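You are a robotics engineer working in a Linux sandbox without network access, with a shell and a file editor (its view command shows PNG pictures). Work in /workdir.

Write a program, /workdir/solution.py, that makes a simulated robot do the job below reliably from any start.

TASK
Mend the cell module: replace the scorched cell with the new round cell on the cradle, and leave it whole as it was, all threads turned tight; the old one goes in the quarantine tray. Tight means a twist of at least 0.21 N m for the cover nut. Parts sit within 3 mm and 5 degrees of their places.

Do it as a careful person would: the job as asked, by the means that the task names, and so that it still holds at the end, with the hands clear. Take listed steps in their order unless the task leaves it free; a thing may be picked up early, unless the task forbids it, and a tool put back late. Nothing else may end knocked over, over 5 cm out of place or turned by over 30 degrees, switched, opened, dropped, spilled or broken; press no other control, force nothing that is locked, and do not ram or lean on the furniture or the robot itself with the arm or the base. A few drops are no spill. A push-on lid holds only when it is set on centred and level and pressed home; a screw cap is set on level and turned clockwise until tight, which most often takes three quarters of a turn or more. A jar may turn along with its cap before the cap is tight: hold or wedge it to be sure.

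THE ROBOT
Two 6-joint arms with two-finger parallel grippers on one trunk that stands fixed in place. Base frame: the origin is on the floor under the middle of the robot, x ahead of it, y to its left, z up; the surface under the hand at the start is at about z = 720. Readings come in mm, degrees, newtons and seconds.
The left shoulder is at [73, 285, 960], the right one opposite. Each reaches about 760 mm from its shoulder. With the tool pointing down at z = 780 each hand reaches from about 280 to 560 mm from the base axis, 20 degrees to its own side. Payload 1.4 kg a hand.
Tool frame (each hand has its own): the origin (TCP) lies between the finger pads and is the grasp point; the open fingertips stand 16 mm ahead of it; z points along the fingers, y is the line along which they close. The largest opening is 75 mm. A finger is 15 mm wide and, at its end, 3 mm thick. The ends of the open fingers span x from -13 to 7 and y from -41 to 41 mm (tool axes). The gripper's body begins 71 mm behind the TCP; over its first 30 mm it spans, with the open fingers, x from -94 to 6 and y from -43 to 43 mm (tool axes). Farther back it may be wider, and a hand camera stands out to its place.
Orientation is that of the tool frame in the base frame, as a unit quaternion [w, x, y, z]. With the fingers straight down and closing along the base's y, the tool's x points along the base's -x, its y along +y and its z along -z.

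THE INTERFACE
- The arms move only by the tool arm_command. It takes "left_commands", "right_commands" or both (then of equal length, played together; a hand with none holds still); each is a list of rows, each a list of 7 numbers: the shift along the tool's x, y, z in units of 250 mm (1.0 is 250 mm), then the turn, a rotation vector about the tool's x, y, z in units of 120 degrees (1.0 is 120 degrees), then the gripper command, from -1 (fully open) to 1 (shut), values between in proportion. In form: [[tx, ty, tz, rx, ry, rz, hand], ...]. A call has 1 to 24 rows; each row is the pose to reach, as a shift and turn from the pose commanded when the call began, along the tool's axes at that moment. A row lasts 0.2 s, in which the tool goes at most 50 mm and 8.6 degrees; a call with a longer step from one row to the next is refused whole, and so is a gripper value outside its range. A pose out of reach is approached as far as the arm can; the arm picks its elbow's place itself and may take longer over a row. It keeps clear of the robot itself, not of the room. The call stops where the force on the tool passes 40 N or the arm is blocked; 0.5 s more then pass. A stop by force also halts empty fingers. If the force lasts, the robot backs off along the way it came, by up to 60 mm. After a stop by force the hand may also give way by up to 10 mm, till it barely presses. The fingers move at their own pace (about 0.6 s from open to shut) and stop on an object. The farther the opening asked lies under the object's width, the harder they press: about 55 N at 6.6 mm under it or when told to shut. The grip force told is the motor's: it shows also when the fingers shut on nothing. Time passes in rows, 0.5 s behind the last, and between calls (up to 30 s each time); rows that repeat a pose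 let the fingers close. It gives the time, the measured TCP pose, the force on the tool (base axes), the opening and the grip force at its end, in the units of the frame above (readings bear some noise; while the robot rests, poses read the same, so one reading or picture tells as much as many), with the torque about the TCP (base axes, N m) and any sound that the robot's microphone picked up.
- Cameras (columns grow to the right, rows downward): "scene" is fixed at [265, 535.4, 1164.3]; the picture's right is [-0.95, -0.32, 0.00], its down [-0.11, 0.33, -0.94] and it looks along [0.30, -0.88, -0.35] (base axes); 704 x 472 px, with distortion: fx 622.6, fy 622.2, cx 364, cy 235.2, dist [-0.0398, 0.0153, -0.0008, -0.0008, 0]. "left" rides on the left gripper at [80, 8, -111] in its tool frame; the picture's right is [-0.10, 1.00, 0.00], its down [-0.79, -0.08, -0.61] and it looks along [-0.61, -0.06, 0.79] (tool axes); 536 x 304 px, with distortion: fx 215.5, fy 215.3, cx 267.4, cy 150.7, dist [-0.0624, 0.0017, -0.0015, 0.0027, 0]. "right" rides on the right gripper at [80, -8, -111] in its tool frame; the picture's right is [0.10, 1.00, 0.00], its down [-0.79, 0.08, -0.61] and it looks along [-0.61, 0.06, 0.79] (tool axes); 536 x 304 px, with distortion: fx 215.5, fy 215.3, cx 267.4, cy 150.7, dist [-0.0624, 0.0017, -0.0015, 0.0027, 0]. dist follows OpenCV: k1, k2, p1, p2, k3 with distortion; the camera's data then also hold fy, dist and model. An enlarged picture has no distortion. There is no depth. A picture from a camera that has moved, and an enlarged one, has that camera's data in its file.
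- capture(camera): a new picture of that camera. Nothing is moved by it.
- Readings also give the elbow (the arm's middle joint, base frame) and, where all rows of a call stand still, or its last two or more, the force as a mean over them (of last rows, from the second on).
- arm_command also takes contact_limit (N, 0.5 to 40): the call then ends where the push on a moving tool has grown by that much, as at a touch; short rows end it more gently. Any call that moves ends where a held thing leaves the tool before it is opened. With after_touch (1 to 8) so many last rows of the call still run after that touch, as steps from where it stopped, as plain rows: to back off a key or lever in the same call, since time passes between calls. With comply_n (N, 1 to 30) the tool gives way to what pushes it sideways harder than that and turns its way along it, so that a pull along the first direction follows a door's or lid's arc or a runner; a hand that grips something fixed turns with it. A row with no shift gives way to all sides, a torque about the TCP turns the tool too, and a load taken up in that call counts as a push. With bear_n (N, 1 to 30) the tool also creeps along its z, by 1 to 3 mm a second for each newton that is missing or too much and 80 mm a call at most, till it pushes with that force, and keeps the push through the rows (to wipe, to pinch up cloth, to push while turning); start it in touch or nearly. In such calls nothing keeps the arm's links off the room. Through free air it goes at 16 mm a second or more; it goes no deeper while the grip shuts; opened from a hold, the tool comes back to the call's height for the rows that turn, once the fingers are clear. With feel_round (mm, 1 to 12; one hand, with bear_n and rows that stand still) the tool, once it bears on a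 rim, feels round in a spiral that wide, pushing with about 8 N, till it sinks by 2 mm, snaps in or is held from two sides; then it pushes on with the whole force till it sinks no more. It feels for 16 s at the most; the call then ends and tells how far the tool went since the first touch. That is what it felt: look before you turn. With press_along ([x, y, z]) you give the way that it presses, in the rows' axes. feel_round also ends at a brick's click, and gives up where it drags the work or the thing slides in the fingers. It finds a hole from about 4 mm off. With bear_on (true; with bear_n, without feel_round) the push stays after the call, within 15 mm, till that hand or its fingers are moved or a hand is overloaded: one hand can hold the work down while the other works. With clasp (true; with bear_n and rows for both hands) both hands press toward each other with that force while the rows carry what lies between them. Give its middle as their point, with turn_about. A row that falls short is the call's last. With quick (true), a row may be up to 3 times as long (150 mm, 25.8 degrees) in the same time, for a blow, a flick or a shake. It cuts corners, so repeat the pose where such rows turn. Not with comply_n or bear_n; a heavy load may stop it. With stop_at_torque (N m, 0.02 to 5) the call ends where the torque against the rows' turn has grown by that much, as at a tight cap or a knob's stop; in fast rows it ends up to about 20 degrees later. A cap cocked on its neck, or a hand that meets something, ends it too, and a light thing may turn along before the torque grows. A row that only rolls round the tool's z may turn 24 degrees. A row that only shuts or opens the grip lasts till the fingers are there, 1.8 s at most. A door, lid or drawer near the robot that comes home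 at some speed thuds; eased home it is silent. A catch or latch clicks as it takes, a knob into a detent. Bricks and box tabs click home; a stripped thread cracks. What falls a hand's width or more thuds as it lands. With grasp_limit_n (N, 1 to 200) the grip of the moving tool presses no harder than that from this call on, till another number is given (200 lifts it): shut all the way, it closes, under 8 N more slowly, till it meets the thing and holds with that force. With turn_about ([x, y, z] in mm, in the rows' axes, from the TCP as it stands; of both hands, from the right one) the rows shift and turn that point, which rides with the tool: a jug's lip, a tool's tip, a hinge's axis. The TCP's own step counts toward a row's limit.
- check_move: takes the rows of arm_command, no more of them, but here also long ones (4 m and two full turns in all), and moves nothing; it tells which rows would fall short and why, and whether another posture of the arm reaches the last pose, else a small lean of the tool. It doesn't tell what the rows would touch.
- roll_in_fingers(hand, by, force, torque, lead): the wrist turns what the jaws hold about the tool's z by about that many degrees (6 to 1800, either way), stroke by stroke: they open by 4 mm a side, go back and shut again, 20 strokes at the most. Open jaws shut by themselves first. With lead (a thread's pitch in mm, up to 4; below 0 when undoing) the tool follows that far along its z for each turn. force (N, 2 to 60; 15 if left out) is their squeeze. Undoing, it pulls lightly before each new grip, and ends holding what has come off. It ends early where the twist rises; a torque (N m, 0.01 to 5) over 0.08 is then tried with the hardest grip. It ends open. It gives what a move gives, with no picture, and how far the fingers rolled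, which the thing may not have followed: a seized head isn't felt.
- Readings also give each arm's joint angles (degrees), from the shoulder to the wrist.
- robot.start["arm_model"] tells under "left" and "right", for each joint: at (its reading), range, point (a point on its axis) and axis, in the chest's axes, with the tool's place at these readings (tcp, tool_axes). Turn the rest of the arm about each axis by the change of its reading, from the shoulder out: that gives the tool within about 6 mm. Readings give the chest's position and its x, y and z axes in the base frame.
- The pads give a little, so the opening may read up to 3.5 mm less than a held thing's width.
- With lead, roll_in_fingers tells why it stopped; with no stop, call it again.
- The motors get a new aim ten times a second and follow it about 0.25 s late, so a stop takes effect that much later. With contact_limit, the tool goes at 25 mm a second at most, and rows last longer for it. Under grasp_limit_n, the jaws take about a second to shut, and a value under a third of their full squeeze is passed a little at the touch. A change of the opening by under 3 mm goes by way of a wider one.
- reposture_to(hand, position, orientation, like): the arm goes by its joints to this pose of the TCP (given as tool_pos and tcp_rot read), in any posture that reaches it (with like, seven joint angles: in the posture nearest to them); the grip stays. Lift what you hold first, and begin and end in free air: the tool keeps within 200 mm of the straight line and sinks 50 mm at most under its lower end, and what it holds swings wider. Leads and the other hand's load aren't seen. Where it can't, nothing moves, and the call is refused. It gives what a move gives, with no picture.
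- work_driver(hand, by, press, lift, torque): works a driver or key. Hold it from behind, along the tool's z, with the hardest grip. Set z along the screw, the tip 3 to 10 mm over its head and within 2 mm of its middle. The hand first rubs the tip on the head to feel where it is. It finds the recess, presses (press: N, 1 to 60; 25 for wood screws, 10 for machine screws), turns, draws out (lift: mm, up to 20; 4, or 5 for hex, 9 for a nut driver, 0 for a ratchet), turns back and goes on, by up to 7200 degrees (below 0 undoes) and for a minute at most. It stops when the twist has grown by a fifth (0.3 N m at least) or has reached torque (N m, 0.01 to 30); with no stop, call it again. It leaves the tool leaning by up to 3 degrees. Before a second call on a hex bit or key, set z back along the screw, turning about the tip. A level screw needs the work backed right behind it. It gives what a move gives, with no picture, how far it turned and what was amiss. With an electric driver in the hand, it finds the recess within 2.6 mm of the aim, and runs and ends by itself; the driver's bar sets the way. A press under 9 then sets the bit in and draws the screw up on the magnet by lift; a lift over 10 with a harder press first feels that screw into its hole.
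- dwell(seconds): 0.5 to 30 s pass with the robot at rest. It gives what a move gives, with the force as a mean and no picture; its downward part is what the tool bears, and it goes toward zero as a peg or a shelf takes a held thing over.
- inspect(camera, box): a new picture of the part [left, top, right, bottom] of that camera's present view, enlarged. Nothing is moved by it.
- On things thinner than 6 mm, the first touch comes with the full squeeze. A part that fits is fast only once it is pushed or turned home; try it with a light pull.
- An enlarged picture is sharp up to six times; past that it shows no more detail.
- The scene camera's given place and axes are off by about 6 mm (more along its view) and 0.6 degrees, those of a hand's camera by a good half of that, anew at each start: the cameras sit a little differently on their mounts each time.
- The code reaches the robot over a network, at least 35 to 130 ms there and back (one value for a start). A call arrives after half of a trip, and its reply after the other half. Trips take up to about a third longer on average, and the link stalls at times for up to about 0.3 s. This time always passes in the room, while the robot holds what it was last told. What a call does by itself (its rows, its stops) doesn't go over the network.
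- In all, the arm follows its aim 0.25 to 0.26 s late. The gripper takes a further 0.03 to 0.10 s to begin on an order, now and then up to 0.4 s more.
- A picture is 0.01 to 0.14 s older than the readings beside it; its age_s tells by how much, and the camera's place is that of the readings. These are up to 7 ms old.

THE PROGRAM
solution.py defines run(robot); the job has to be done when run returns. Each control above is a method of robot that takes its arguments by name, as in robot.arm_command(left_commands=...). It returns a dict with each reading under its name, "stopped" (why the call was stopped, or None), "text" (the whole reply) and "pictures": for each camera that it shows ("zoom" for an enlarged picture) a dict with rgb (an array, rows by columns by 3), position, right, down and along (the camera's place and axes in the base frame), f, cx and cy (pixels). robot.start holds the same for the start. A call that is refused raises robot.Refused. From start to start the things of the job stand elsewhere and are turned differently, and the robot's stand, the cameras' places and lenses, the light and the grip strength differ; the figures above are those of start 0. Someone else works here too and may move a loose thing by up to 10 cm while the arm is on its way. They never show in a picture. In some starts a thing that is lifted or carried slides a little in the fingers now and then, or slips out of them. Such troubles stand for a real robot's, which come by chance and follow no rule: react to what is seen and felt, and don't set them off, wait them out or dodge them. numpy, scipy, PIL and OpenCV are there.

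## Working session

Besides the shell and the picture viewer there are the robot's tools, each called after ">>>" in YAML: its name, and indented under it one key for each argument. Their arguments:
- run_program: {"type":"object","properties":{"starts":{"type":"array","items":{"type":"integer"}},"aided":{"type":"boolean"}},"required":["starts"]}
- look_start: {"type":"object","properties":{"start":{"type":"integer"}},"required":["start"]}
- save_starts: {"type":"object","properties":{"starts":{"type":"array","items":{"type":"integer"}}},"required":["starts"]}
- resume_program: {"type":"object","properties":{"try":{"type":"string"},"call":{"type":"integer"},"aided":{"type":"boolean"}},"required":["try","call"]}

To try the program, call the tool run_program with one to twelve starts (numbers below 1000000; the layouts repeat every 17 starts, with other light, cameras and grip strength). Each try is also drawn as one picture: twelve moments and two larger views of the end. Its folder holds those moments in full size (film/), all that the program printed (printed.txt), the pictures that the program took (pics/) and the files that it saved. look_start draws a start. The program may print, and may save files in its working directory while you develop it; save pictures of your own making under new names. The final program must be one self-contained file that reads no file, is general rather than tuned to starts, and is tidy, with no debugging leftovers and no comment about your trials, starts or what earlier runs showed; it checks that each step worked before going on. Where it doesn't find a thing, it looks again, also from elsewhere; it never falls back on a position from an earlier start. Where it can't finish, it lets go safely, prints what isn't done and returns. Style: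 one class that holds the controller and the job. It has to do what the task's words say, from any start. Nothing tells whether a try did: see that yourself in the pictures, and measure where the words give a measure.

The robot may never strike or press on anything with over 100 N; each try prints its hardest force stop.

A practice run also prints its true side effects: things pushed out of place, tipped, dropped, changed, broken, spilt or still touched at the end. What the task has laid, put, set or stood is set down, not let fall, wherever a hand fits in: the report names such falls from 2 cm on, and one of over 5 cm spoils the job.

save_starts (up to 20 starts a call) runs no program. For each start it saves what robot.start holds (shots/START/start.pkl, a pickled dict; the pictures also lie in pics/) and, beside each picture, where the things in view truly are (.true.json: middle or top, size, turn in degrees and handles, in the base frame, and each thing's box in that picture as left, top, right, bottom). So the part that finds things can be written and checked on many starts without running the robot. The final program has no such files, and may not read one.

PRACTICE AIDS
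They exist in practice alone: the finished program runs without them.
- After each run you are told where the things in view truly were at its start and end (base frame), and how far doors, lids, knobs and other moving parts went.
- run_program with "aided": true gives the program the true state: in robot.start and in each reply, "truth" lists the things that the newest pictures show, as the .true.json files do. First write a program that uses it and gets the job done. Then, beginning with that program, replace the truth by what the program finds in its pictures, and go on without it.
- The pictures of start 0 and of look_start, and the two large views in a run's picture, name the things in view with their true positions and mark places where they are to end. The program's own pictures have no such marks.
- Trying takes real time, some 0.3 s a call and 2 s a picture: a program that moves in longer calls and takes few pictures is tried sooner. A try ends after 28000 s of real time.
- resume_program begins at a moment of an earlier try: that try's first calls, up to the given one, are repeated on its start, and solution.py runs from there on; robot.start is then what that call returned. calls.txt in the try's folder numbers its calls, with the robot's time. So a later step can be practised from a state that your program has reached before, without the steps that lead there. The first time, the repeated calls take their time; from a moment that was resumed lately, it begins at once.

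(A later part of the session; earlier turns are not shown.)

```bash
cd /workdir && ls && wc -l src/*.py && cat src/62_plan.py && cat tmp/e7.py
```

```text
__pycache__
build.sh
log.txt
m.png
old
pics
runs
shots
solution.py
src
start0
tmp
v000_module.jpg
v000_place.jpg
views.pkl
    12 src/00_head.py
    82 src/10_geom.py
   135 src/20_shapes.py
    76 src/30_parts.py
   149 src/40_kin.py
   181 src/50_vision.py
   149 src/52_find.py
   139 src/54_kinds.py
   175 src/60_control.py
   161 src/62_plan.py
   362 src/64_map.py
    71 src/66_choose.py
   154 src/70_handle.py
    66 src/72_line.py
   203 src/75_nuts.py
   261 src/80_job.py
     4 src/99_run.py
  2380 total

    # ------------------------------------------------------------ paths

    @staticmethod
    def balls(arm, joints, gap=None):
        """Centres and radii of balls that fill the arm and its hand: as that is now, or empty and open by gap."""
        joints = np.nan_to_num(joints + joint_errors(arm, joints))
        hand = hand_balls(arm.opening if gap is None else gap)
        if arm.held and gap is None:
            load = np.array(kind_of(arm.held.name).balls)
            hand = np.vstack([hand, np.c_[carry(arm.held.grasp, load[:, :3]), load[:, 3]]])
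        centres, radii = arm_balls(arm, joints)
        return np.concatenate([carry(forward(arm, joints), hand[:, :3]), centres], -2), np.r_[hand[:, 3], radii]

    def clearance(self, points, ignore=()):
        """Distance of points from the things on the map; beyond 120 mm it is only rough."""
        free = distance(TRUNK, points)
        for shape, pose in self.obstacles(ignore):
            local, ends = carry(inv(pose), points), corners(shape)
            away = distance(Shape([Box(ends.min(0), ends.max(0))]), local)
            away[away < 120] = distance(shape, local[away < 120])
            free = np.minimum(free, away)
        return free

    def room(self, arm, joints, ignore=(), gap=None, alone=False):
        """The least distance from the arm to anything else, for each set of joint readings."""
        centres, radii = self.balls(arm, joints, gap)
        free = np.minimum(centres[..., 2] - TABLE, self.clearance(centres, ignore))
        if not alone:
            theirs, sizes = self.balls(self.other(arm), self.other(arm).joints)
            for centre, size in zip(theirs[sizes > 10], sizes[sizes > 10]):
                free = np.minimum(free, np.linalg.norm(centres - centre, axis=-1) - size - 25)
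        return (free - radii).min(-1)

    def other(self, arm):
        return self.arms[arm is self.arms[0]]

    def stepped(self, arm, corners, pace):
        """A path through these sets of joint readings in even steps of about so many millimetres."""
        path = [corners[0]]
        for first, second in zip(corners, corners[1:]):
            count = int(np.ceil(self.travel_length(arm, first, second) / pace - 1e-6))
            path += list(np.linspace(first, second, count + 1)[1:])

    @staticmethod
    def travel_length(arm, first, second):
        poses = forward(arm, np.linspace(first, second, 4))
        return sum(max(length, 5.5 * angle) for length, angle in map(apart, poses, poses[1:]))

    def route(self, arm, goal):
        """Corners of a free way from the present joint readings to the goal, or None; from tight ends it leads away."""
        start, lift = arm.joints, np.array([0, -1.0, 0.2, 0.6, 0, 0])
        ends = self.room(arm, np.array([start, goal]))
        if ends[1] < -20 or leeway(goal) < -4:
            return None

        def escapes(joints):
            found = inverse(arm, np.array([shift(z=up) @ forward(arm, joints) @ shift(z=-back)
                                           for up, back in ((45, 0), (0, 45), (110, 0), (60, 60))]))
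            return [joints + lift * degrees for degrees in (0, 6, 14, 30)] + list(found[leeway(found) > 0])

        def free(corners, margin, growth):
            path = self.stepped(arm, corners, 10.0)
            gone = np.arange(len(path)) * growth
            needed = np.minimum(margin, np.minimum(ends[0] - 1 + gone, ends[1] - 1 + gone[::-1]))
            return leeway(path).min() > min(0, leeway(start), leeway(goal)) - 0.5 and (self.room(arm, path) > needed).all()

        ways = sorted(([start, first, second, goal] for first in escapes(start) for second in escapes(goal)),
                      key=lambda way: np.linalg.norm(np.diff(way, axis=0), axis=1).sum())
        for spread in np.linspace(3, 25, 60):
            first, second = (end + lift * self.random.uniform(0, 30) + self.random.normal(0, spread, 6)
                             for end in (start, goal))
            ways.append([start, first, second, goal])
        return next((way for limits in ((20, 1.5), (12, 0.3)) for way in ways if free(way, *limits)), None)

    def travel(self, arm, goal, pace=36.0):
        """Go to these joint readings round the things, speeding up and slowing down gently."""
        corners = self.route(arm, goal)
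        if corners is None:
            raise Trouble(f"no free way for the {arm.name} arm")
        fine = self.stepped(arm, corners, 2.0)
        gone, marks = 0.0, []
        while gone < len(fine) - 1:
            gone += min(pace / 2, 3 + 0.6 * gone, 1.5 + 0.4 * (len(fine) - 1 - gone))
            marks.append(min(int(gone), len(fine) - 1))
        if not self.follow(arm, fine[marks + [-1]], free=True):
            raise Trouble(f"the {arm.name} arm met something on its way")
        if (np.abs(goal - arm.joints) > (1.8, 3, 3.5, 2.8, 1.8, 1.8)).any() and self.room(arm, arm.joints) > 10:
            self.anchor(arm)
            self.follow(arm, [goal])

    def slide(self, arm, pose, pace=8.0, **options):
        """Move the tool to a true pose along a straight line."""
        start = self.tool(arm)
        length, angle = apart(start, pose)
        count = int(max(length, 3 * angle) / pace) + 1
        path = solve(arm, np.array([blend(start, pose, (step + 1) / count) for step in range(count)]))
        if leeway(path).min() < -8:
            raise Trouble(f"the {arm.name} arm cannot reach there")
        return self.follow(arm, path, **options)

    def draw_back(self, arm, length):
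        """Move the tool back along itself, or else up or toward the shoulder, whichever is within reach."""
        start = self.tool(arm)
        ends = [start @ shift(z=-length), shift(z=length) @ start, shift(*length * unit(arm.root - start[:3, 3])) @ start]
        return self.slide(arm, next((end for end in ends if leeway(solve(arm, end)) > -3), ends[-1]), 4)

    def viewpoints(self, arm, points, count=600, near=70.0, far=220.0, lowest=33.0):
        """Joint readings, drawn at random, at which the hand's camera sees most of these points from a safe place."""
        middle, draw = points.mean(0), self.random.uniform
        facing = heading(middle - arm.root)
        poses = np.array([pointing_down(middle, facing + draw(-25, 25), draw(-10, 50)) @ spin(X * draw(-20, 20))
                          @ spin(Z * draw(-100, 100)) @ shift(-80, 0, 111)
                          @ shift(*(111 + draw(near, far)) * np.array([draw(0.1, 0.6), draw(-0.35, 0.35), -1]))
                          for _ in range(count)])
        joints = solve(arm, poses)
        good = (leeway(joints) > 6) & (self.room(arm, joints, alone=True) > 45)
        lens = SimpleNamespace(**{**vars(arm.lens), "hulls": self.hulls(arm)})
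        cameras = poses[good] @ arm.mount
        seen = in_sight(lens, carry(inv(cameras), points), 12).mean(-1)
        steep = unit(cameras[:, :3, 3] - middle)[:, 2]
        return joints[good][(seen > 0.85) & (steep > np.sin(np.radians(lowest)))]

    @staticmethod
    def hulls(arm):
        return [carry(inv(arm.mount), hull) for hull in hand_hulls(arm.gap)]

    def settle(self, arm, pose, point=(0, 0, 0), across=0.5, depth=1.5, tilt=0.8, tries=12):
        """Bring the tool close to a true pose, judged at a point that rides with it; the wrist takes up small errors.

        Small steps of the joints scatter, so the tolerances grow from try to try. False if it did not get there.
        """
        weights = 1 / np.array([across, across, depth, tilt, tilt, 0.6 * tilt])
        extra = np.zeros(6)

        def miss(tool):
            return weights * np.r_[carry(pose, point) - carry(tool, point), angles(pose[:3, :3] @ tool[:3, :3].T)]

        for attempt in range(tries):
            tool, before = self.tool(arm), arm.joints
            error = miss(tool)
            if max(norm(error[:2]), np.abs(error[2:]).max()) < 1 + 0.02 * attempt ** 2:
                return True
            nudged = forward(arm, before + 0.1 * np.eye(6)) @ inv(forward(arm, before)) @ tool
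            slopes = np.array([error - miss(other) for other in nudged]).T / 0.1
            moving = np.ones(6, bool)
            for _ in range(6):
                damped = np.vstack([slopes * moving, np.diag(0.1 / LEAST_STEP)])
                step = np.linalg.lstsq(damped, np.r_[error, np.zeros(6)], None)[0]
                short = np.where(moving, np.abs(step) / LEAST_STEP, np.inf)
                if short.min() >= 1:
                    break
                moving[short.argmin()] = False
            way = np.sign(step) * moving
            wanted = step * moving + (way - arm.play) * np.abs(way) * np.maximum(arm.terms[9:15], 0)
            if not self.send(arm, [before + wanted + self.lead(arm, before, way) + way * extra] * 2):
                raise Trouble(f"the {arm.name} hand was stopped: {self.reason}")
            gone = (arm.joints - before) * way
            extra += 0.15 * moving * (gone < 0.4 * np.abs(wanted)) - 0.5 * np.clip(gone - np.abs(wanted) - 0.1, 0, 0.6)
        return np.abs(miss(self.tool(arm))).max() < 2
MOVES={3:[('module',-30,85)],5:[('tray',-60,70)],6:[('new cell',-50,75),('cradle',-50,75)],7:[('lid',40,80)],8:[('left nut',-50,70),('module',20,-70)]}
_persist=CellModuleRepair.persist
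def persist(self,what,step,tries=5):
    for n,x,y in MOVES.pop(self.stage,[]):
        self.things[n].pose=shift(x,y)@self.things[n].pose; L('FALSIFIED',n,fmt(self.things[n].pose))
    return _persist(self,what,step,5)
CellModuleRepair.persist=persist
def run(robot):
    robot.dwell(seconds=0.5)
    stages(robot,'/workdir/runs/042_start34/s3.pkl',8)
```

```bash
cd /workdir && cat src/66_choose.py src/70_handle.py src/80_job.py
```

```text
    # ------------------------------------------------------------ choosing arm, grasp and way

    def ease(self, arm, name, tools, opening, lift):
        """How well the open hand fits at each of these poses, behind it and above it: spare room and reach, up to 14 mm."""
        joints = solve(arm, np.stack([tools, tools @ shift(z=-35), shift(z=lift) @ tools]))
        reach = np.minimum(np.minimum(14, 1.2 * leeway(joints[0]) - 3), spare_reach(joints).min(0))
        spare, good = reach.copy(), reach > 0
        if good.any():
            spare[good] = np.minimum(reach[good], self.room(arm, joints[:, good], [name], opening, alone=True).min(0))
        return spare, reach

    def best_tool(self, arm, name, pose, grasp):
        """The cost and the best of the tool's poses that hold a part at this pose with this grasp."""
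        tools = pose @ spins_of(name) @ grasp.pose
        spare, reach = self.ease(arm, name, tools, grasp.opening, self.lift_at(name, pose))
        around = np.maximum(np.roll(spare, 1), -2) + np.maximum(np.roll(spare, -1), -2)
        best = np.argmax(spare + 0.1 * around + 0.1 * reach + 0.03 * leeway(solve(arm, tools)))
        return (24 / (spare[best] + 0.5) + (14 - reach[best]) / 2 if spare[best] > 1 else np.inf), tools[best]

    def plan(self, name, goals, grasps, last=None, steepest=90.0):
        """Arm, grasp and end pose of the first leg of the cheapest way to a goal, by way of the table if need be.

        Goals come with their costs. At the goal the tool may lean by steepest at the most; last names its arm and grasp.
        A grasp that has just failed costs more.
        """
        start, stops = self.where(name), [] if name == "lid" else self.rests(name, goals[0][0][:3, 3])
        poses, extra = map(np.array, zip((start, 0.0), *goals, *stops))
        is_goal = np.arange(len(poses)) <= len(goals)
        is_goal[0] = False
        ways = [(arm, grasp) for arm in self.arms for grasp in grasps]
        price = np.array([12 + grasp.cost + 8 * self.failed.count((arm.name, grasp.pose.tolist())) for arm, grasp in ways])
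        costs = np.full((len(ways), len(poses)), np.inf)
        for row, (arm, grasp) in zip(costs, ways):
            tools, hand = poses[:, None] @ (spins_of(name)[::2] @ grasp.pose), hand_balls(grasp.opening)
            over = (tools[..., 2, :3] @ hand[:, :3].T + tools[..., 2, 3:] - hand[:, 3]).min(-1) - TABLE
            upright = -tools[..., 2, 2] > np.cos(np.radians(steepest + 1))
            may_end = upright & (not last or (last[0] is arm and last[1] is grasp))
            good = (over > -1) & (may_end | ~is_goal[:, None])
            reach = np.full(good.shape, -1.0)
            reach[good] = np.minimum(14, spare_reach(inverse(arm, tools[good])) + 2)
            spare = np.minimum(over + 2, reach)
            row[:] = np.where(spare > 1, 24 / (np.abs(spare) + 0.5) + (14 - reach) / 2, np.inf).min(1)
        checked = set()
        while True:
            so_far, steps = np.where(np.arange(len(poses)) == 0, 0.0, np.inf), []
            for _ in range(3 if stops else 1):
                taken = np.where(is_goal, np.inf, so_far) + costs
                put = (taken.min(1) + price)[:, None] + costs + extra
                steps.append((taken.argmin(1), put.argmin(0), np.where(is_goal, put.min(0), np.inf)))
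                so_far = put.min(0)
            count, end = np.unravel_index(np.argmin([total for _, _, total in steps]), (len(steps), len(poses)))
            if np.isinf(steps[count][2][end]):
                raise Trouble(f"no arm can move the {name} to its place")
            legs = []
            for source, way, _ in steps[count::-1]:
                legs.append((way[end], source[way[end]], end))
                end = legs[-1][1]
            unchecked = {(way, place) for way, *places in legs for place in places} - checked
            if not unchecked:
                way, _, end = legs[-1]
                return SimpleNamespace(arm=ways[way][0], grasp=ways[way][1], end=poses[end], final=is_goal[end])
            for way, place in unchecked:
                costs[way, place] = self.best_tool(ways[way][0], name, poses[place], ways[way][1])[0]
            checked |= unchecked

    def lift_at(self, name, pose):
        """How far a part at this pose must rise to be clear."""
        if norm(carry(inv(self.things["module"].pose), pose[:3, 3])[:2] * (0.3, 1)) < 36:
            return 48.0 if name in PLATES else 80.0 if name in PAINT else 20.0
        return 50.0 if norm((pose - self.things["tray"].pose)[:2, 3]) < 70 else 30.0

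    # ------------------------------------------------------------ picking and placing

    def move(self, arm, pose, pace=8.0):
        if not self.slide(arm, pose, pace):
            raise Trouble(f"the {arm.name} hand was stopped: {self.reason}")

    def close(self, arm, name, grasp):
        self.grip(arm, grasp.width - 12)
        if not -5 < arm.gap - grasp.width < 2.5:
            raise Trouble(f"the fingers missed the {name}")

    def hold(self, arm, name, grasp, pose):
        """Note that the hand has a part, which has this pose."""
        arm.held = SimpleNamespace(name=name, grasp=inv(self.tool(arm)) @ pose, width=grasp.width, opening=grasp.opening)
        self.note(name, pose, "hand")

    def check_hold(self, arm):
        """Make sure that the hand still has its part, and measure how that sits in the fingers."""
        held, kind, tool = arm.held, kind_of(arm.held.name), self.tool(arm)
        if arm.gap < held.width - 6:
            raise Trouble(f"the {held.name} slipped out of the fingers")
        view = self.snap(arm, carry(tool @ held.grasp, corners(kind.look)), 10)
        axes = np.abs(held.grasp[:3, :3].T)
        spread = np.r_[axes @ (4, 0.7, 4), np.minimum(axes @ (1, 6, 1), (9, 9, 0.01 if held.name in ROUND else 9))]
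        middle = carry(held.grasp, kind.middle)
        centred = shift(y=-middle[1]) @ held.grasp

        def best(guesses):
            return max((fit_edges(view, kind.look, guess, spread, 4, (), kind.middle) for guess in guesses), key=merit)

        fit = best([tool @ centred])
        if fit.support < 0.9:
            fit = best(tool @ shift(x, 0, z) @ centred for x in (-5, 0, 5) for z in (-5, 0, 5, 10))
        if held.name == self.top():
            fit = best(fit.pose @ shift(x) for x in (0, -SLOT_PITCH, SLOT_PITCH))
        if fit.support > 0.6:
            held.grasp = inv(tool) @ fit.pose
        if held.name == "lid" and lowest_point(inv(held.grasp), held.width) > COMB_TOP - 3.5:
            self.part_lid()
            held.name = "cover"
            raise Trouble("the lid has slid so far that the fingers have lost its comb")
        return fit.support > 0.6

    def take(self, arm, name, grasp):
        """Grip a part and lift it clear; False if it was not where it was expected."""
        planned = self.where(name)
        tool, lift = self.best_tool(arm, name, planned, grasp)[1], self.lift_at(name, planned)
        self.grip(arm, grasp.opening)
        self.go(arm, solve(arm, tool @ shift(z=-35)))
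        seen = self.locate(arm, name)
        if seen is None:
            return False
        tool, spare = seen @ inv(planned) @ tool, grasp.opening - grasp.width
        for back in (24, 0):
            self.move(arm, tool @ shift(z=-back), 5)
            self.settle(arm, tool @ shift(z=-back), across=min(1.5, spare / 6), depth=1.2 + back / 6, tilt=1.5)
        before = self.tool(arm)
        self.close(arm, name, grasp)
        self.hold(arm, name, grasp, self.tool(arm) @ inv(before) @ seen)
        tool = seen @ inv(arm.held.grasp)
        for rise in np.linspace(0, lift, 4)[1:]:
            self.move(arm, shift(z=rise) @ tool, 5)
        self.check_hold(arm)
        return True

    def tool_for(self, arm, pose):
        """The cost and the best pose of the tool that sets the held part down at a pose; it may sit a little deep."""
        held = arm.held
        slack = shift(z=4 + np.clip(TABLE + 1 - lowest_point(pose @ inv(held.grasp), held.opening), 0, 8))
        cost, tool = self.best_tool(arm, held.name, slack @ pose, Grasp(inv(held.grasp), held.width, held.opening))
        return cost, inv(slack) @ tool

    def hover(self, arm, pose, aside=(0, 0, 0)):
        """Carry the held part over a pose; returns that pose, turned about the part's axis as suits the arm best."""
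        held = arm.held
        tool = self.tool_for(arm, pose)[1]
        self.go(arm, solve(arm, shift(*(aside + Z * self.lift_at(held.name, pose))) @ tool))
        pose = tool @ held.grasp
        self.check_hold(arm)
        return pose

    def lower(self, arm, pose, beyond=15.0):
        """Lower the held part to a pose and past it till it bears; returns how far above the pose it came to rest."""
        tool = pose @ inv(arm.held.grasp)
        for depth in np.arange(0, beyond + 1, 4.0):
            self.move(arm, shift(z=-depth) @ tool, 3)
            over = self.tool(arm)[2, 3] - tool[2, 3]
            if over + depth > 5.5:
                break
        return over

    def let_go(self, arm, opening):
        """Take the strain off the arm, then open the fingers."""
        self.send(arm, [arm.joints] * 2)
        self.grip(arm, opening)

    def release(self, arm):
        """Let go of the held part and draw back."""
        held, arm.held = arm.held, None
        self.note(held.name, self.tool(arm) @ held.grasp)
        narrow, wide = (self.room(arm, arm.joints, [held.name], held.opening + more) for more in (0, 10))
        self.let_go(arm, held.opening + 10 * (wide > min(3, narrow - 1)))
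        for length in (14, 24):
            self.draw_back(arm, length)

    def set_down(self, arm, pose):
        """Set the held part on the table or in the tray, and see that it stays."""
        name = arm.held.name
        self.move(arm, shift(z=6) @ pose @ inv(arm.held.grasp), 5)
        self.settle(arm, shift(z=5) @ pose @ inv(arm.held.grasp), across=3, depth=3, tilt=1.0, tries=4)
        self.lower(arm, pose)
        self.release(arm)
        self.things[name].pose = resting(name, self.things[name].pose, floor_of(name, pose))
        if self.examine(arm, name) is None:
            self.search(name)

    def handiest(self, arm, goals):
        """Of poses with their costs, the best one for the held part as it sits in the fingers, or None."""
        best = (np.inf, None)
        for pose, cost in sorted(goals, key=lambda goal: goal[1]):
            if cost + 2 < best[0] and norm((carry(pose, kind_of(arm.held.name).middle) - arm.root)[:2]) < 720:
                best = min(best, (cost + self.tool_for(arm, pose)[0], pose), key=lambda choice: choice[0])
        return best[1]

    def put_aside(self, arm):
        """Set the held part on the handiest free spot."""
        pose = self.handiest(arm, self.rests(arm.held.name, self.tool(arm)[:3, 3]))
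        if pose is None:
            raise Trouble(f"there is no free spot for the {arm.held.name}")
        self.set_down(arm, self.hover(arm, pose))

    def fetch(self, name, goals, grasps, **limits):
        """Take a part with an arm and a grasp that can bring it to a goal; goals gives their poses and costs anew."""
        for _ in range(8):
            leg = self.plan(name, goals(), grasps, **limits)
            self.failed.append((leg.arm.name, leg.grasp.pose.tolist()))
            if self.take(leg.arm, name, leg.grasp):
                self.failed.clear()
                end = self.handiest(leg.arm, [(leg.end, 0.0)])
                if end is None and leg.final:
                    end = self.handiest(leg.arm, goals())
                if end is None:
                    self.put_aside(leg.arm)
                elif leg.final:
                    return leg.arm, end
                else:
                    self.set_down(leg.arm, self.hover(leg.arm, end))
        raise Trouble(f"the {name} could not be picked up")

    def lay_aside(self, name, grasps, tilts=None):
        """Take a part and set it on free table."""
        arm, pose = self.fetch(name, lambda: self.rests(name, self.where(name)[:3, 3], tilts), grasps)
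        self.set_down(arm, self.hover(arm, pose))

    # ------------------------------------------------------------ the job

    def uncover(self):
        """Lay the cover aside if it lies on the comb."""
        cover = self.things["cover"]
        if floor_of("cover", self.where("cover")) > TABLE + 6:
            if "comb" not in self.fitted():
                self.note("comb", cover.pose, cover.place)
            self.lay_aside("cover", flat_grasps("cover"))

    def remove_lid(self):
        name = "lid" if "lid" in self.things else "comb"
        if name == "comb":
            self.uncover()
        if floor_of(name, self.where(name)) > TABLE + 10:
            self.lay_aside(name, flat_grasps(name))

    def find_scorched(self):
        """See which cell is scorched and which way up each one stands."""
        module = self.things["module"]
        seats = np.array([shift(x, 0, POCKET_FLOOR + 35) for x in POCKETS])
        for arm in sorted(self.arms, key=lambda arm: norm(arm.root - module.pose[:3, 3])):
            close = self.viewpoints(arm, carry(module.pose, corners(module.shape)), 2500, 110, 260)
            across = carry(inv(module.pose), (forward(arm, close) @ arm.mount)[:, :3, 3])
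            for joints in close[np.argsort(-np.abs(unit(across - 45 * Z)[:, 1]))[:3]]:
                self.go(arm, joints)
                seen = self.locate(arm, "module")
                if seen is None:
                    continue
                brown, green, red = (paint_share(module.view, seen @ seats, heights, paint) for heights, paint in
                                     (((-8, 0, 8), "brown"), ((-8, 0, 8), "green"), ((21, 26, 31), "red")))
                scorched, red_up = (brown - green).argmax(), red > 0.5
                if brown[scorched] > 0.4 and np.delete(green, scorched).min() > 0.5 and np.abs(red - 0.5).min() > 0.2:
                    cells = [cell_in_pocket(x, up) for x, up in zip(POCKETS, red_up)]
                    self.pocket = standing(seats[scorched, :3, 3], red_up[scorched]), cells.pop(scorched)
                    module.shape = join(BASE, pocket_rim(POCKETS[scorched]), *cells)
                    self.note("old cell", self.pocket[0], "module", self.pocket[1])
                    return
        raise Trouble("no cell looks scorched")

    def tray_rests(self):
        tray = self.things["tray"].pose
        return ([(tray @ standing((x, y, TRAY_FLOOR + 35), red_up), np.hypot(x, 2 * y) / 15)
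                 for x in (-28, 0, 28) for y in (-13, 0, 13) for red_up in (True, False)]
                + [(tray @ lying((0, y, TRAY_FLOOR + 16), yaw), 5.0) for y in (-10, 0, 10) for yaw in (0, 180)])

    def in_tray(self, name):
        place = carry(inv(self.things["tray"].pose), self.where(name)[:3, 3])
        return self.things[name].place == "table" and abs(place[0]) < 55 and abs(place[1]) < 42

    def quarantine(self):
        if not self.in_tray("old cell"):
            arm, pose = self.fetch("old cell", self.tray_rests, cell_grasps())
            for _ in range(3):
                pose = inv(self.things["tray"].pose) @ self.hover(arm, pose)
                if self.locate(arm, "tray") is not None:
                    self.set_down(arm, self.things["tray"].pose @ pose)
                    break
                pose = self.handiest(arm, self.tray_rests())
                if pose is None:
                    break
        if not self.in_tray("old cell"):
            raise Trouble("the old cell is not in the tray")

    def ease_down(self, arm, pose, mouth):
        """Lower the held part through the mouth of its seat, stirring it where it binds; False if it does not go home."""
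        grasp, point, plate = arm.held.grasp, foot_of(arm.held.name, pose), arm.held.name in PLATES
        over, jams, stuck = mouth + 1, 0, False
        while over > (4.0 if plate and jams < 3 else 6.0):
            shares = np.linspace(0, 1, 16 if stuck else 4)[1:]
            radii, phases = stuck * (1 + 0.6 * jams) * np.sin(np.pi * shares) ** 0.5, 11 * shares + 2.4 * jams
            heights = over + 4 * stuck - shares * (9 + stuck * (4 + 1.5 * jams))
            poses = [shift(radius * np.cos(phase), radius * np.sin(phase), height) @ pose
                     @ spin(Z * 0.45 * radius * np.sin(0.7 * phase)) for radius, phase, height in zip(radii, phases, heights)]
            if not self.follow(arm, solve(arm, np.array(poses) @ inv(grasp))):
                raise Trouble(f"the {arm.held.name} was stopped on its way in")
            before, over = over, carry(self.tool(arm) @ grasp, point)[2] - carry(pose, point)[2]
            stuck = before - over < 3.0
            jams += stuck
            if jams > 6 or (over > mouth - 2 and jams > 3 * plate):
                return False
        self.lower(arm, pose)
        return True

    def mate(self, arm, seat, mouth):
        """Put the held part into its seat on the module, which it enters so far above that."""
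        for attempt in range(6):
            pose = self.line_up(arm, seat, mouth, 0.4 * attempt * (attempt > 1))
            if self.ease_down(arm, pose, mouth):
                return
            self.move(arm, shift(z=mouth + 9) @ pose @ inv(arm.held.grasp), 3)
            self.check_hold(arm)
        raise Trouble(f"the {arm.held.name} does not go home")

    def leave_fitted(self, arm):
        """Let go of a part at its place on the module, and see that it sits there."""
        name = arm.held.name
        pose, shape = self.seat_of(name)
        self.release(arm)
        self.note(name, pose, "module", shape)
        self.module_seen(arm)
        self.confirm(name, arm)
        if name not in self.fitted():
            raise Trouble(f"the {name} is not at its place")

    def fit_cell(self):
        if self.things["new cell"].place != "module":
            module = self.things["module"]
            arm, pose = self.fetch("new cell", lambda: [(module.pose @ self.pocket[0], 0.0)], cell_grasps(), steepest=20)
            seat = inv(module.pose) @ self.hover(arm, pose)
            self.module_seen(arm)
            self.mate(arm, seat, POCKET_RIM - POCKET_FLOOR)
            self.leave_fitted(arm)

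    def fit_flat(self, name):
        """Put a plate or a bridge on. It hides the module from the hand's camera, so that looks first with it held aside."""
        if name not in self.fitted():
            seat = self.seat_of(name)[0]
            arm, pose = self.fetch(name, lambda: [(self.things["module"].pose @ seat, 0.0)], flat_grasps(name))
            self.hover(arm, pose, 110 * pose[:3, 1] * np.sign(pose[:3, 1] @ (arm.root - pose[:3, 3])) + 6 * Z)
            self.module_seen(arm)
            self.mate(arm, seat, (STUD_TOP if name in PLATES else COMB_TOP) - underside(name))
            self.leave_fitted(arm)

    def check_bridge(self, name):
        """See from several places whether both pins of a bridge are in their holes; if not, put the map right."""
        known, pull, pose = 0.05 * np.eye(3), np.zeros((3, 2)), None
        for arm in self.stations("comb"):
            expected = self.module_seen(arm) @ self.things[name].pose
            seen = self.glance(arm, name)[0]
            if seen is not None:
                pose, pins = seen, carry(seen, BRIDGE_PINS)
                weight = sight_weight(pins[0] - self.things["module"].view.pose[:3, 3], 15)
                known, pull = known + weight, pull + weight @ (pins - carry(expected, BRIDGE_PINS)).T
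        if pose is None:
            self.note(name, self.where(name), "lost")
            self.search(name)
        elif np.linalg.norm(np.linalg.solve(known, pull), axis=0).max() > 3.5:
            self.note(name, self.settled(name, pose))

    def fit_bridges(self):
        """Set right the bridges that have jumped out of their holes."""
        self.things["comb"].shape = COMB
        for name, x in BRIDGES.items():
            if name not in self.things:
                self.note(name, shift(x), "module", bridge_at(x))
        for name in BRIDGES:
            for _ in range(4):
                self.fit_flat(name)
                self.check_bridge(name)
                if name in self.fitted():
                    break
            else:
                raise Trouble(f"the {name} does not go home")

    def fit_lid(self):
        if "lid" not in self.things:
            self.uncover()
            self.fit_flat("comb")
            self.fit_bridges()
        self.fit_flat(self.top())

    def look_over_module(self):
        """See where the module stands, and which of the parts that should be on it are there."""
        arm = self.face("module")
        if self.locate(arm, "module") is None:
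            arm = self.face("module")
            self.module_seen(arm)
        for name in self.fitted():
            if not any(name in PLATES.get(over, ()) for over in self.fitted()):
                self.confirm(name, arm)

    def check_job(self):
        self.look_over_module()
        missing = {"new cell", self.top(), *NUTS} - set(self.fitted())
        if missing:
            raise Trouble(f"the module lacks its {' and '.join(missing)}")
        for name in ("tray", "old cell"):
            self.locate(self.face(name), name)
        self.quarantine()

    def lifts_clear(self, arm):
        """Lift the held part away from what it is near, as far as the arm reaches; False if it turns out to be fixed."""
        start = self.tool(arm)
        if self.room(arm, arm.joints, alone=True) > 6:
            return True
        lift = self.lift_at(arm.held.name, start @ arm.held.grasp)
        while lift > 0 and leeway(solve(arm, shift(z=lift) @ start)) < -3:
            lift -= 4
        self.slide(arm, shift(z=lift) @ start)
        if self.tool(arm)[2, 3] - start[2, 3] > lift - 11:
            return True
        self.slide(arm, start)
        return False

    def free_hand(self, arm):
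        """Set down what the hand holds, or let go of what is fixed or gone, and draw back."""
        held, start = arm.held, self.tool(arm)
        if held and arm.gap > held.width - 6 and self.lifts_clear(arm):
            self.put_aside(arm)
        else:
            if held:
                arm.held = None
                self.note(held.name, resting(held.name, start @ held.grasp), "lost")
            self.grip(arm, max(arm.opening, arm.gap + 18))
            if self.room(arm, arm.joints, alone=True) < 20:
                self.draw_back(arm, 38)
        if held and held.name == "lid":
            self.part_lid()

    def find_lost(self):
        for name in [name for name, thing in self.things.items() if thing.place == "lost"]:
            self.search(name)

    def recover(self):
        for arm in self.arms:
            self.anchor(arm)
            self.free_hand(arm)
        if "new cell" in self.things:
            self.find_lost()
            self.look_over_module()
            self.find_lost()

    def persist(self, what, step, tries=5):
        """Do a step, putting things in order and trying again after a mishap; True if it got done."""
        for attempt in range(tries):
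            try:
                if attempt:
                    self.recover()
                step()
                return True
            except (Trouble, self.robot.Refused) as trouble:
                print(f"Trouble with {what}: {trouble}")
        return False

    def withdraw(self):
        for arm in self.arms:
            self.free_hand(arm)
        for arm in sorted(self.arms, key=lambda arm: arm.read_pose[2, 3]):
            self.park(arm)

    def steps(self):
        return [("looking over the table", self.survey),
                *((f"taking the {name} off", lambda name=name: self.remove_nut(name)) for name in NUTS),
                ("taking the lid off", self.remove_lid),
                ("finding the scorched cell", self.find_scorched),
                ("putting the scorched cell in the tray", self.quarantine),
                ("fitting the new cell", self.fit_cell),
                ("putting the lid back", self.fit_lid),
                *((f"putting the {name} back", lambda name=name: self.fit_nut(name)) for name in NUTS),
                *((f"tightening the {name}", lambda name=name, share=share: self.tighten(name, share * TIGHT))
                  for name, share in (("right nut", 0.8), ("left nut", 1.6), ("right nut", 1.6))),
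                ("checking the job", self.check_job)]

    def work(self):
        steps = self.steps()
        while steps and self.persist(*steps[0]):
            steps.pop(0)
        self.persist("drawing the hands back", self.withdraw, 2)
        print("Not done: " + ", ".join(what for what, _ in steps) if steps else "The module is mended.")
```

```bash
cd /workdir && cat src/64_map.py
```

```text
    # ------------------------------------------------------------ the map

    def note(self, name, pose, place="table", shape=None):
        """Put a thing on the map; the pose and shape of a part whose place is the module are in the module's axes."""
        self.things[name] = SimpleNamespace(pose=pose, place=place, shape=shape or kind_of(name).body)

    def fitted(self):
        return [name for name, thing in self.things.items() if thing.place == "module"]

    def top(self):
        """The name of the part that closes the module."""
        return "lid" if "lid" in self.things else "cover"

    def part_lid(self):
        """From now on, handle cover and comb one by one."""
        lid = self.things.pop("lid")
        self.note("comb", lid.pose)
        self.note("cover", lid.pose, lid.place)

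    def where(self, name):
        thing = self.things[name]
        return self.things["module"].pose @ thing.pose if thing.place == "module" else thing.pose

    def look_of(self, name):
        if name == "module":
            return join(*(self.things[part].shape for part in [name] + self.fitted()))
        return kind_of(name).look

    def obstacles(self, ignore=()):
        """Shape and pose of all that stands on the table."""
        module = self.things.get("module")
        return [(thing.shape, module.pose if thing.place == "module" else thing.pose) for name, thing in self.things.items()
                if name not in ignore and (module.place if thing.place == "module" else thing.place) not in ("hand", "lost")]

    def screens(self, name, hand):
        """What may hide a thing from the camera of this hand."""
        found = self.obstacles([name] + (self.fitted() if name == "module" else []))
        for arm in self.arms:
            if arm.held and arm.held.name != name:
                found.append((kind_of(arm.held.name).body, self.tool(arm) @ arm.held.grasp))
            if arm.held and arm.name != hand:
                found.append((hand_shape(arm.gap), self.tool(arm)))
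        return found

    def park(self, arm):
        if np.abs(lookouts(arm)[-1] - arm.joints).max() > 4:
            self.travel(arm, lookouts(arm)[-1])

    def go(self, arm, joints):
        """Travel, with the other arm out of the way."""
        self.park(self.other(arm))
        self.travel(arm, joints)

    def guesses(self, view, name, centre, half):
        """Poses that a thing may have in a picture."""
        if name in PAINT:
            floor = CRADLE_AXIS - 16 if self.things[name].place == "cradle" else 0.0
            return cell_guesses(view, PAINT[name], centre, half, floor, self.screens(name, view.hand))
        module, closed = self.things["module"].pose, self.top() in self.fitted()
        if name in NUTS:
            poses = nut_guesses(view, centre, half) + (nut_guesses(view, module[:2, 3], 130, module) if closed else [])
            return [pose for pose in poses if self.clearance(pose[None, :3, 3] + 20 * Z, [name]) > 10]
        if name == "tray":
            return tray_guesses(view, centre, half)
        if name in BRIDGES:
            poses = bridge_guesses(view, module[:2, 3], 120, 3.5) + bridge_guesses(view, centre, half, -underside(name))
        elif name == "comb":
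            poses = [pose @ shift(x) for pose in bridge_guesses(view, centre, half, -LID_BOTTOM) for x in BRIDGES.values()]
        elif name == "module" and not closed:
            poses = []
        else:
            poses = lid_guesses(view, TABLE + LID_TOP - underside(name), centre, min(half, 300))
        return [pose if pose[:3, 0] @ self.where(name)[:3, 0] > 0 else pose @ spin(Z * 180) for pose in poses]

    def measure(self, view, name, guesses):
        """The best fit of a thing in a picture from these guesses, or None if none is credible."""
        kind, screens = kind_of(name), self.screens(name, view.hand)
        shape, reach = self.look_of(name), 10.0 if name == "tray" else 5.0
        fits = [fit_edges(view, shape, guess, kind.spread, reach, screens, kind.middle) for guess in guesses]
        fits = [fit for fit in fits
                if fit.support > 0.65 and fit.count > (35 if name != "module" else 55 if fit.support > 0.88 else 100)]
        for twin in (NUTS if name in NUTS else BRIDGES if name in BRIDGES else ()):
            if twin != name and self.things[twin].place != "lost":
                fits = [fit for fit in fits if norm((self.where(twin) - fit.pose)[:3, 3]) > 22]
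        if name in PAINT:
            module = self.things["module"]
            fits = [fit for fit in fits if distance(module.shape, (inv(module.pose) @ fit.pose)[None, :3, 3]) > 8
                    and np.diff(cell_likeness(view, [fit.pose, fit.pose @ spin(X * 180)], PAINT[name], screens)) < 0.3]
        return max(fits, key=merit, default=None)

    def examine(self, arm, name, border=12.0):
        """Measure a thing at about its place on the map, and put the map right; its pose as this arm sees it, or None."""
        thing = self.things[name]
        view = self.snap(arm, carry(thing.pose, corners(self.look_of(name))), border)
        fit = self.measure(view, name, [thing.pose])
        nearby = [shift(*offset) for offset in 6 * np.array([0 * Z, X, -X, Y, -Y])]
        if fit is None or fit.support < 0.9:
            fit = self.measure(view, name, [*(nearby @ thing.pose), *self.guesses(view, name, thing.pose[:2, 3], 130 + border)])
        if fit is None:
            farther = [shift(*turn(Z * yaw) @ X * far) for far in (11, 18) for yaw in range(0, 360, 45)]
            fit = self.measure(view, name, farther @ thing.pose)
        if name in NUTS and thing.place == "lost":
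            for offsets in (nearby, nearby[:1]):
                poses = tumbled(name, thing.pose if fit is None else self.settled(name, fit.pose), (0, 45, 90, 180))
                fit = self.measure(view, name, [offset @ pose for offset in offsets for pose in poses])
        if fit is None:
            return None
        seen = levelled(name, fit.pose, view.pose[:3, 3]) if name in PAINT else fit.pose
        thing.pose, thing.view = self.settled(name, seen, floor_of(name, thing.pose)), view
        if thing.place == "cradle":
            self.note("cradle", level(*thing.pose[:2, 3], heading(thing.pose[:3, 2])), shape=CRADLE)
        return seen

    @staticmethod
    def settled(name, pose, floor=TABLE):
        """The pose at rest of a thing seen in this pose: on this floor, the table or the lid, or else on whatever bears it."""
        seen = max(TABLE, floor_of(name, pose)) if kind_of(name).weight else TABLE
        if name == "cover":
            floor = TABLE + (COMB_TOP - LID_BOTTOM) * (seen > TABLE + 6)
        known = [height for height in (floor, TABLE, TABLE + LID_TOP) if abs(height - seen) < 14]
        return resting(name, pose, known[0] if known else seen)

    def spot(self, arm, name, view):
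        """Look closely at whatever in a wide picture may be this thing; True once it is found."""
        thing = self.things[name]
        known = thing.pose
        centres = [(x, y) for x in (380, 600) for y in (-400, -130, 130, 400)]
        slotted = name in ("module", "lid", "cover")
        if slotted:
            top = TABLE + LID_TOP - underside(name)
            tiles = [np.array([(x + dx, y + dy, top) for dx in (-100, 100) for dy in (-130, 130)]) for x, y in centres]
            tiles = [tile for tile in tiles if in_sight(view, carry(inv(view.pose), tile.mean(0)))]
            tiles.sort(key=lambda tile: norm(tile.mean(0) - known[:3, 3]))
            found = (self.guesses(self.snap(arm, tile), name, tile.mean(0), 260) for tile in tiles)
            guesses = (poses[len(poses) // 2] for poses in found if poses)
        else:
            guesses = sorted(self.guesses(view, name, (550, 0), 600), key=lambda pose: norm(pose[:3, 3] - known[:3, 3]))[:8]
        for guess in guesses:
            thing.pose = resting(name, guess, TABLE if slotted else floor_of(name, guess))
            if self.examine(arm, name, 40) is not None:
                return True
        thing.pose = known
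        return False

    def search(self, name):
        """Find a thing that isn't where the map has it, from one place after the other."""
        if self.fell_home(name):
            return
        thing = self.things[name]
        thing.place = "lost" if name in NUTS else thing.place
        around = thing.pose[:3, 3] * (1, 1, 0) + [(x, y, TABLE + 20) for x in (-90, 90) for y in (-90, 90)]
        arms = sorted(self.arms, key=lambda arm: norm(arm.read_pose[:3, 3] - thing.pose[:3, 3]))
        stations = [(arms[0], None)] + [(arm, joints) for arm in arms for joints in lookouts(arm)[::-1]]
        for arm in arms:
            close = self.viewpoints(arm, around, 1500, 170, 300)
            stations += [(arm, close[index]) for index in spread_out(close, 3)[:len(close)]]
        for arm, joints in stations:
            if joints is not None:
                self.go(arm, joints)
            if self.spot(arm, name, self.snap(arm)):
                thing.place = "table" if thing.place == "lost" else thing.place
                return
        raise Trouble(f"the {name} is nowhere to be seen")

    def locate(self, arm, name):
        """The pose of a thing as this arm sees it, if it is about where the map has it; else it is sought, and None."""
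        thing = self.things[name]
        if thing.place == "module":
            seen = self.locate(arm, "module")
            return None if seen is None else seen @ thing.pose
        expected, seen = thing.pose, self.examine(arm, name)
        if seen is None:
            self.search(name)
        elif name in ("tray", "module") or between(seen[:3, 2], expected[:3, 2]) < 15:
            moved = carry(thing.pose, corners(self.look_of(name))) - carry(expected, corners(self.look_of(name)))
            return seen if np.linalg.norm(moved, axis=1).max() < 22 else None
        return None

    def module_seen(self, arm):
        seen = self.locate(arm, "module")
        if seen is None:
            raise Trouble("the module has been moved")
        return seen

    def stations(self, name):
        """Bring the hands' cameras to one place after the other from which they see the whole of a thing; yields the arm."""
        pose = self.where(name)
        for arm in sorted(self.arms, key=lambda arm: norm(arm.root - pose[:3, 3])):
            close = self.viewpoints(arm, carry(pose, corners(self.look_of(name))), 2500, 110, 260)
            for index in spread_out(close, 2, np.abs(close - arm.joints).sum(1).argmin()) if len(close) else ():
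                self.park(self.other(arm))
                if self.route(arm, close[index]) is not None:
                    self.travel(arm, close[index])
                    yield arm

    def face(self, name):
        """Bring a hand's camera to where it sees the whole of a thing; returns its arm."""
        for arm in self.stations(name):
            return arm
        raise Trouble(f"no camera can be brought to the {name}")

    def glance(self, arm, name):
        """The pose of a part that should be at its place on the module and how far it is off that, or None and infinity.

        A nut is too small to tell its distance from the camera well, so that counts less.
        """
        expected, kind = self.where(name), kind_of(name)
        view = self.snap(arm, carry(expected, corners(kind.look)), 20)
        guesses = [shift(z=rise) @ expected for rise in (0, -3, 3, 8, 16) + (28, 40) * (name in PLATES)]
        if name in BRIDGES:
            guesses += self.guesses(view, name, expected[:2, 3], 60)
        fit = self.measure(view, name, guesses)
        if fit is None or between(fit.pose[:3, 2], expected[:3, 2]) > 15:
            return None, np.inf
        place = carry(expected, kind.middle)
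        off, ray = carry(fit.pose, kind.middle) - place, unit(place - view.pose[:3, 3])
        return fit.pose, norm(off - 0.6 * (name in NUTS) * (off @ ray) * ray)

    def confirm(self, name, arm=None):
        """Look, from better places too, whether a part sits at its place on the module; if not, put the map right."""
        if arm and self.glance(arm, name)[1] < 7:
            return
        for arm in self.stations(name):
            if name not in PLATES:
                self.examine(arm, "module")
            pose, off = self.glance(arm, name)
            if off < 7:
                return
            if pose is not None:
                return self.note(name, self.settled(name, pose), "lost" if name in NUTS else "table")
        self.note(name, self.where(name), "lost")

    def seat_of(self, name):
        """Pose and shape, in the module's axes, of a part that is just set on its place; None if it has none."""
        if name in NUTS:
            return shift(NUTS[name], 0, LID_TOP + THREAD), nut_on_stud(NUTS[name])
        if name in BRIDGES:
            return shift(BRIDGES[name]), bridge_at(BRIDGES[name])
        if name in PLATES:
            return np.eye(4), kind_of(name).look
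        return self.pocket if name in PAINT else None

    def fell_home(self, name):
        """Whether a part that was lost near its place on the module is seen there or close by."""
        last, seat = self.things[name].pose, self.seat_of(name)
        if seat is None or norm((self.things["module"].pose @ seat[0] - last)[:2, 3]) > 60:
            return False
        self.note(name, seat[0], "module", seat[1])
        self.confirm(name)
        return self.things[name].place != "lost"

    def sight(self, arm):
        """Add a sighting of the module to the calibration; a module that has been moved gets a new stand."""
        module, expected = self.things["module"], self.things["module"].pose
        doubt = (70, 40, 25, 20, 12)[min(len(arm.sightings), 4)]
        seen = self.examine(arm, "module", doubt * 0.7)
        if seen is not None:
            if not self.stands or norm((seen @ shift(z=80) - expected @ shift(z=80))[:3, 3]) > doubt:
                self.stands.append(module.pose)
            noise = np.array([0.4, 0.4, 0.4, 0.12, 0.1, 0.1]) * max(1, norm(module.view.pose[:3, 3] - seen[:3, 3]) / 350) ** 2
            arm.sightings.append((module.view, inv(module.view.pose) @ seen, noise, len(self.stands) - 1))
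            self.calibrate()

    def survey(self):
        """Find the module, the free table and the other things, and calibrate both arms on the module."""
        for arm in self.arms:
            self.anchor(arm)
        for arm in sorted(self.arms, key=lambda arm: -abs(arm.read_pose[1, 3])):
            self.park(arm)
            self.find_mount(arm)
        self.note("module", level(510, 0, -90), "lost", join(BASE, *(cell_in_pocket(x, True) for x in POCKETS)))
        self.note("lid", np.eye(4), "module")
        for name, x in NUTS.items():
            self.note(name, shift(x, 0, LID_TOP), "module", nut_on_stud(x))
        self.search("module")
        views = []
        for arm in self.arms:
            for joints in lookouts(arm):
                self.go(arm, joints)
                views.append((arm, self.snap(arm)))
                self.sight(arm)
        self.map_table(views)
        for arm in self.arms:
            rim = [(x, y, LID_TOP) for x in np.linspace(-110, 110, 9) for y in (-27, 27)]
            close = self.viewpoints(arm, carry(self.things["module"].pose, rim), 1500)
            weights = np.array([3, 1.5, 1, 1, 1.5, 0.6])
            close = [close[index] for index in spread_out(close * weights, 6)[:len(close)]]
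            while close:
                self.go(arm, close.pop(int(np.argmin([norm((joints - arm.joints) * weights) for joints in close]))))
                self.sight(arm)
        self.map_table(views)

    def map_table(self, views):
        """Map the bare table, the board, the tray and the new cell from the wide pictures."""
        for arm, view in views:
            view.pose = self.camera(arm, view)
        views, module = [view for _, view in views], self.things["module"].pose
        grid, bare, bright = table_map(views, module)
        self.table = SimpleNamespace(corner=grid[0, 0], depth=5 * cv2.distanceTransform(bare.astype(np.uint8), cv2.DIST_L2, 5))
        boards = [[fit_edges(view, BOARD_FACE, guess, (25, 8, 3, 3, 0.5, 2), 20, [(WHOLE, module)]) for view in views]
                  for guess in board_guesses(grid, bare, bright)]
        fits = max(([fit for fit in fits if fit.support > 0.6] for fits in boards),
                   key=lambda fits: sum(fit.count for fit in fits), default=[])
        if sum(fit.count for fit in fits) > 400:
            poses = np.array([fit.pose for fit in fits if fit.count > 0.5 * max(other.count for other in fits)])
            middle = np.median(poses, 0)
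            self.note("board", level(*middle[:2, 3], heading(middle[:3, 0])) @ spin(-X * BOARD_LEAN), shape=BOARD)
        self.note("tray", module, "lost")
        fits = [self.measure(view, "tray", self.guesses(view, "tray", (550, 0), 600)) for view in views]
        if any(fits):
            self.note("tray", resting("tray", max(filter(None, fits), key=merit).pose))
        else:
            self.search("tray")
        self.note("new cell", module, "cradle")
        poses = [pose for view in views for pose in self.guesses(view, "new cell", (550, 0), 600)[:1] if abs(pose[2, 2]) < 0.7]
        if poses:
            pose = min(poses, key=lambda pose: sum(min(norm(pose[:3, 3] - other[:3, 3]), 40) for other in poses))
            self.note("new cell", pose, "cradle")
            self.note("cradle", level(*pose[:2, 3], heading(pose[:3, 2])), shape=CRADLE)
        else:
            self.search("new cell")

    def rests(self, name, near, tilts=None):
        """Poses in which a part can be left on free table, each with a cost that prefers room and a short way.

        A nut stays the way up that it is, unless tilts are given.
        """
        if name not in ROUND:
            along = heading(self.things["module"].pose[:3, 0])
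            poses = [level(0, 0, along + yaw, -underside(name)) for yaw in range(-60, 61, 20)]
            foot, radius = np.array([(x, 0, 88) for x in (-85, -42, 0, 42, 85)]), 37
        elif name in NUTS:
            poses = tumbled(name, level(0, 0), tilts or [90 * round(between(self.where(name)[:3, 2], Z) / 90)])
            foot, radius = np.array([(0, 0, 9)]), 14
        else:
            poses = [standing(Z * (TABLE + 35), up) for up in (True, False)]
            poses += [lying(Z * (TABLE + 16), yaw) for yaw in range(0, 360, 30)]
            foot, radius = np.array([(0, 0, -20), (0, 0, 20)]), 20
        pitch = 25 if len(poses) < 10 else 50
        places = np.array([shift(x, y) for x in range(250, 680, pitch) for y in range(-600, 601, pitch)])
        poses = (places[:, None] @ np.array(poses)).reshape(-1, 4, 4)
        points = carry(poses, foot)
        cells = np.clip(np.round((points - self.table.corner)[..., 1::-1] / 5).astype(int), 0, len(self.table.depth) - 1)
        inland = self.table.depth[cells[..., 0], cells[..., 1]].min(1) - radius
        room = self.clearance(points, [name]).min(1) - radius
        if name in NUTS and "lid" in self.fitted() and "old cell" not in self.things:
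            room = np.minimum(room, distance(LID, carry(inv(self.lid_rest()), points)).min(1) - radius)
        costs = np.maximum(70 - room, 0) / 8 + np.maximum(70 - inland, 0) / 8
        costs += np.linalg.norm(poses[:, :2, 3] - near[:2], axis=1) / 100
        if name != "new cell" and "new cell" in self.things:
            from_cell = np.linalg.norm((points - self.things["new cell"].pose[:3, 3])[..., :2], axis=2).min(1)
            costs += np.maximum(200 - from_cell, 0) / 10
        if name in PAINT:
            costs += 25 * (np.abs(poses[:, 2, 2]) < 0.7)
        costs += np.maximum(28 - np.minimum(room, inland), 0)
        good = (inland > 12) & (room > 14) & (np.hypot(poses[:, 0, 3] - 60, np.abs(poses[:, 1, 3]) - 300) < 560)
        return list(zip(poses[good], costs[good]))

    def lid_rest(self):
        """Where the lid is going to be laid."""
        return self.plan("lid", self.rests("lid", self.where("lid")[:3, 3]), flat_grasps("lid")).end
```

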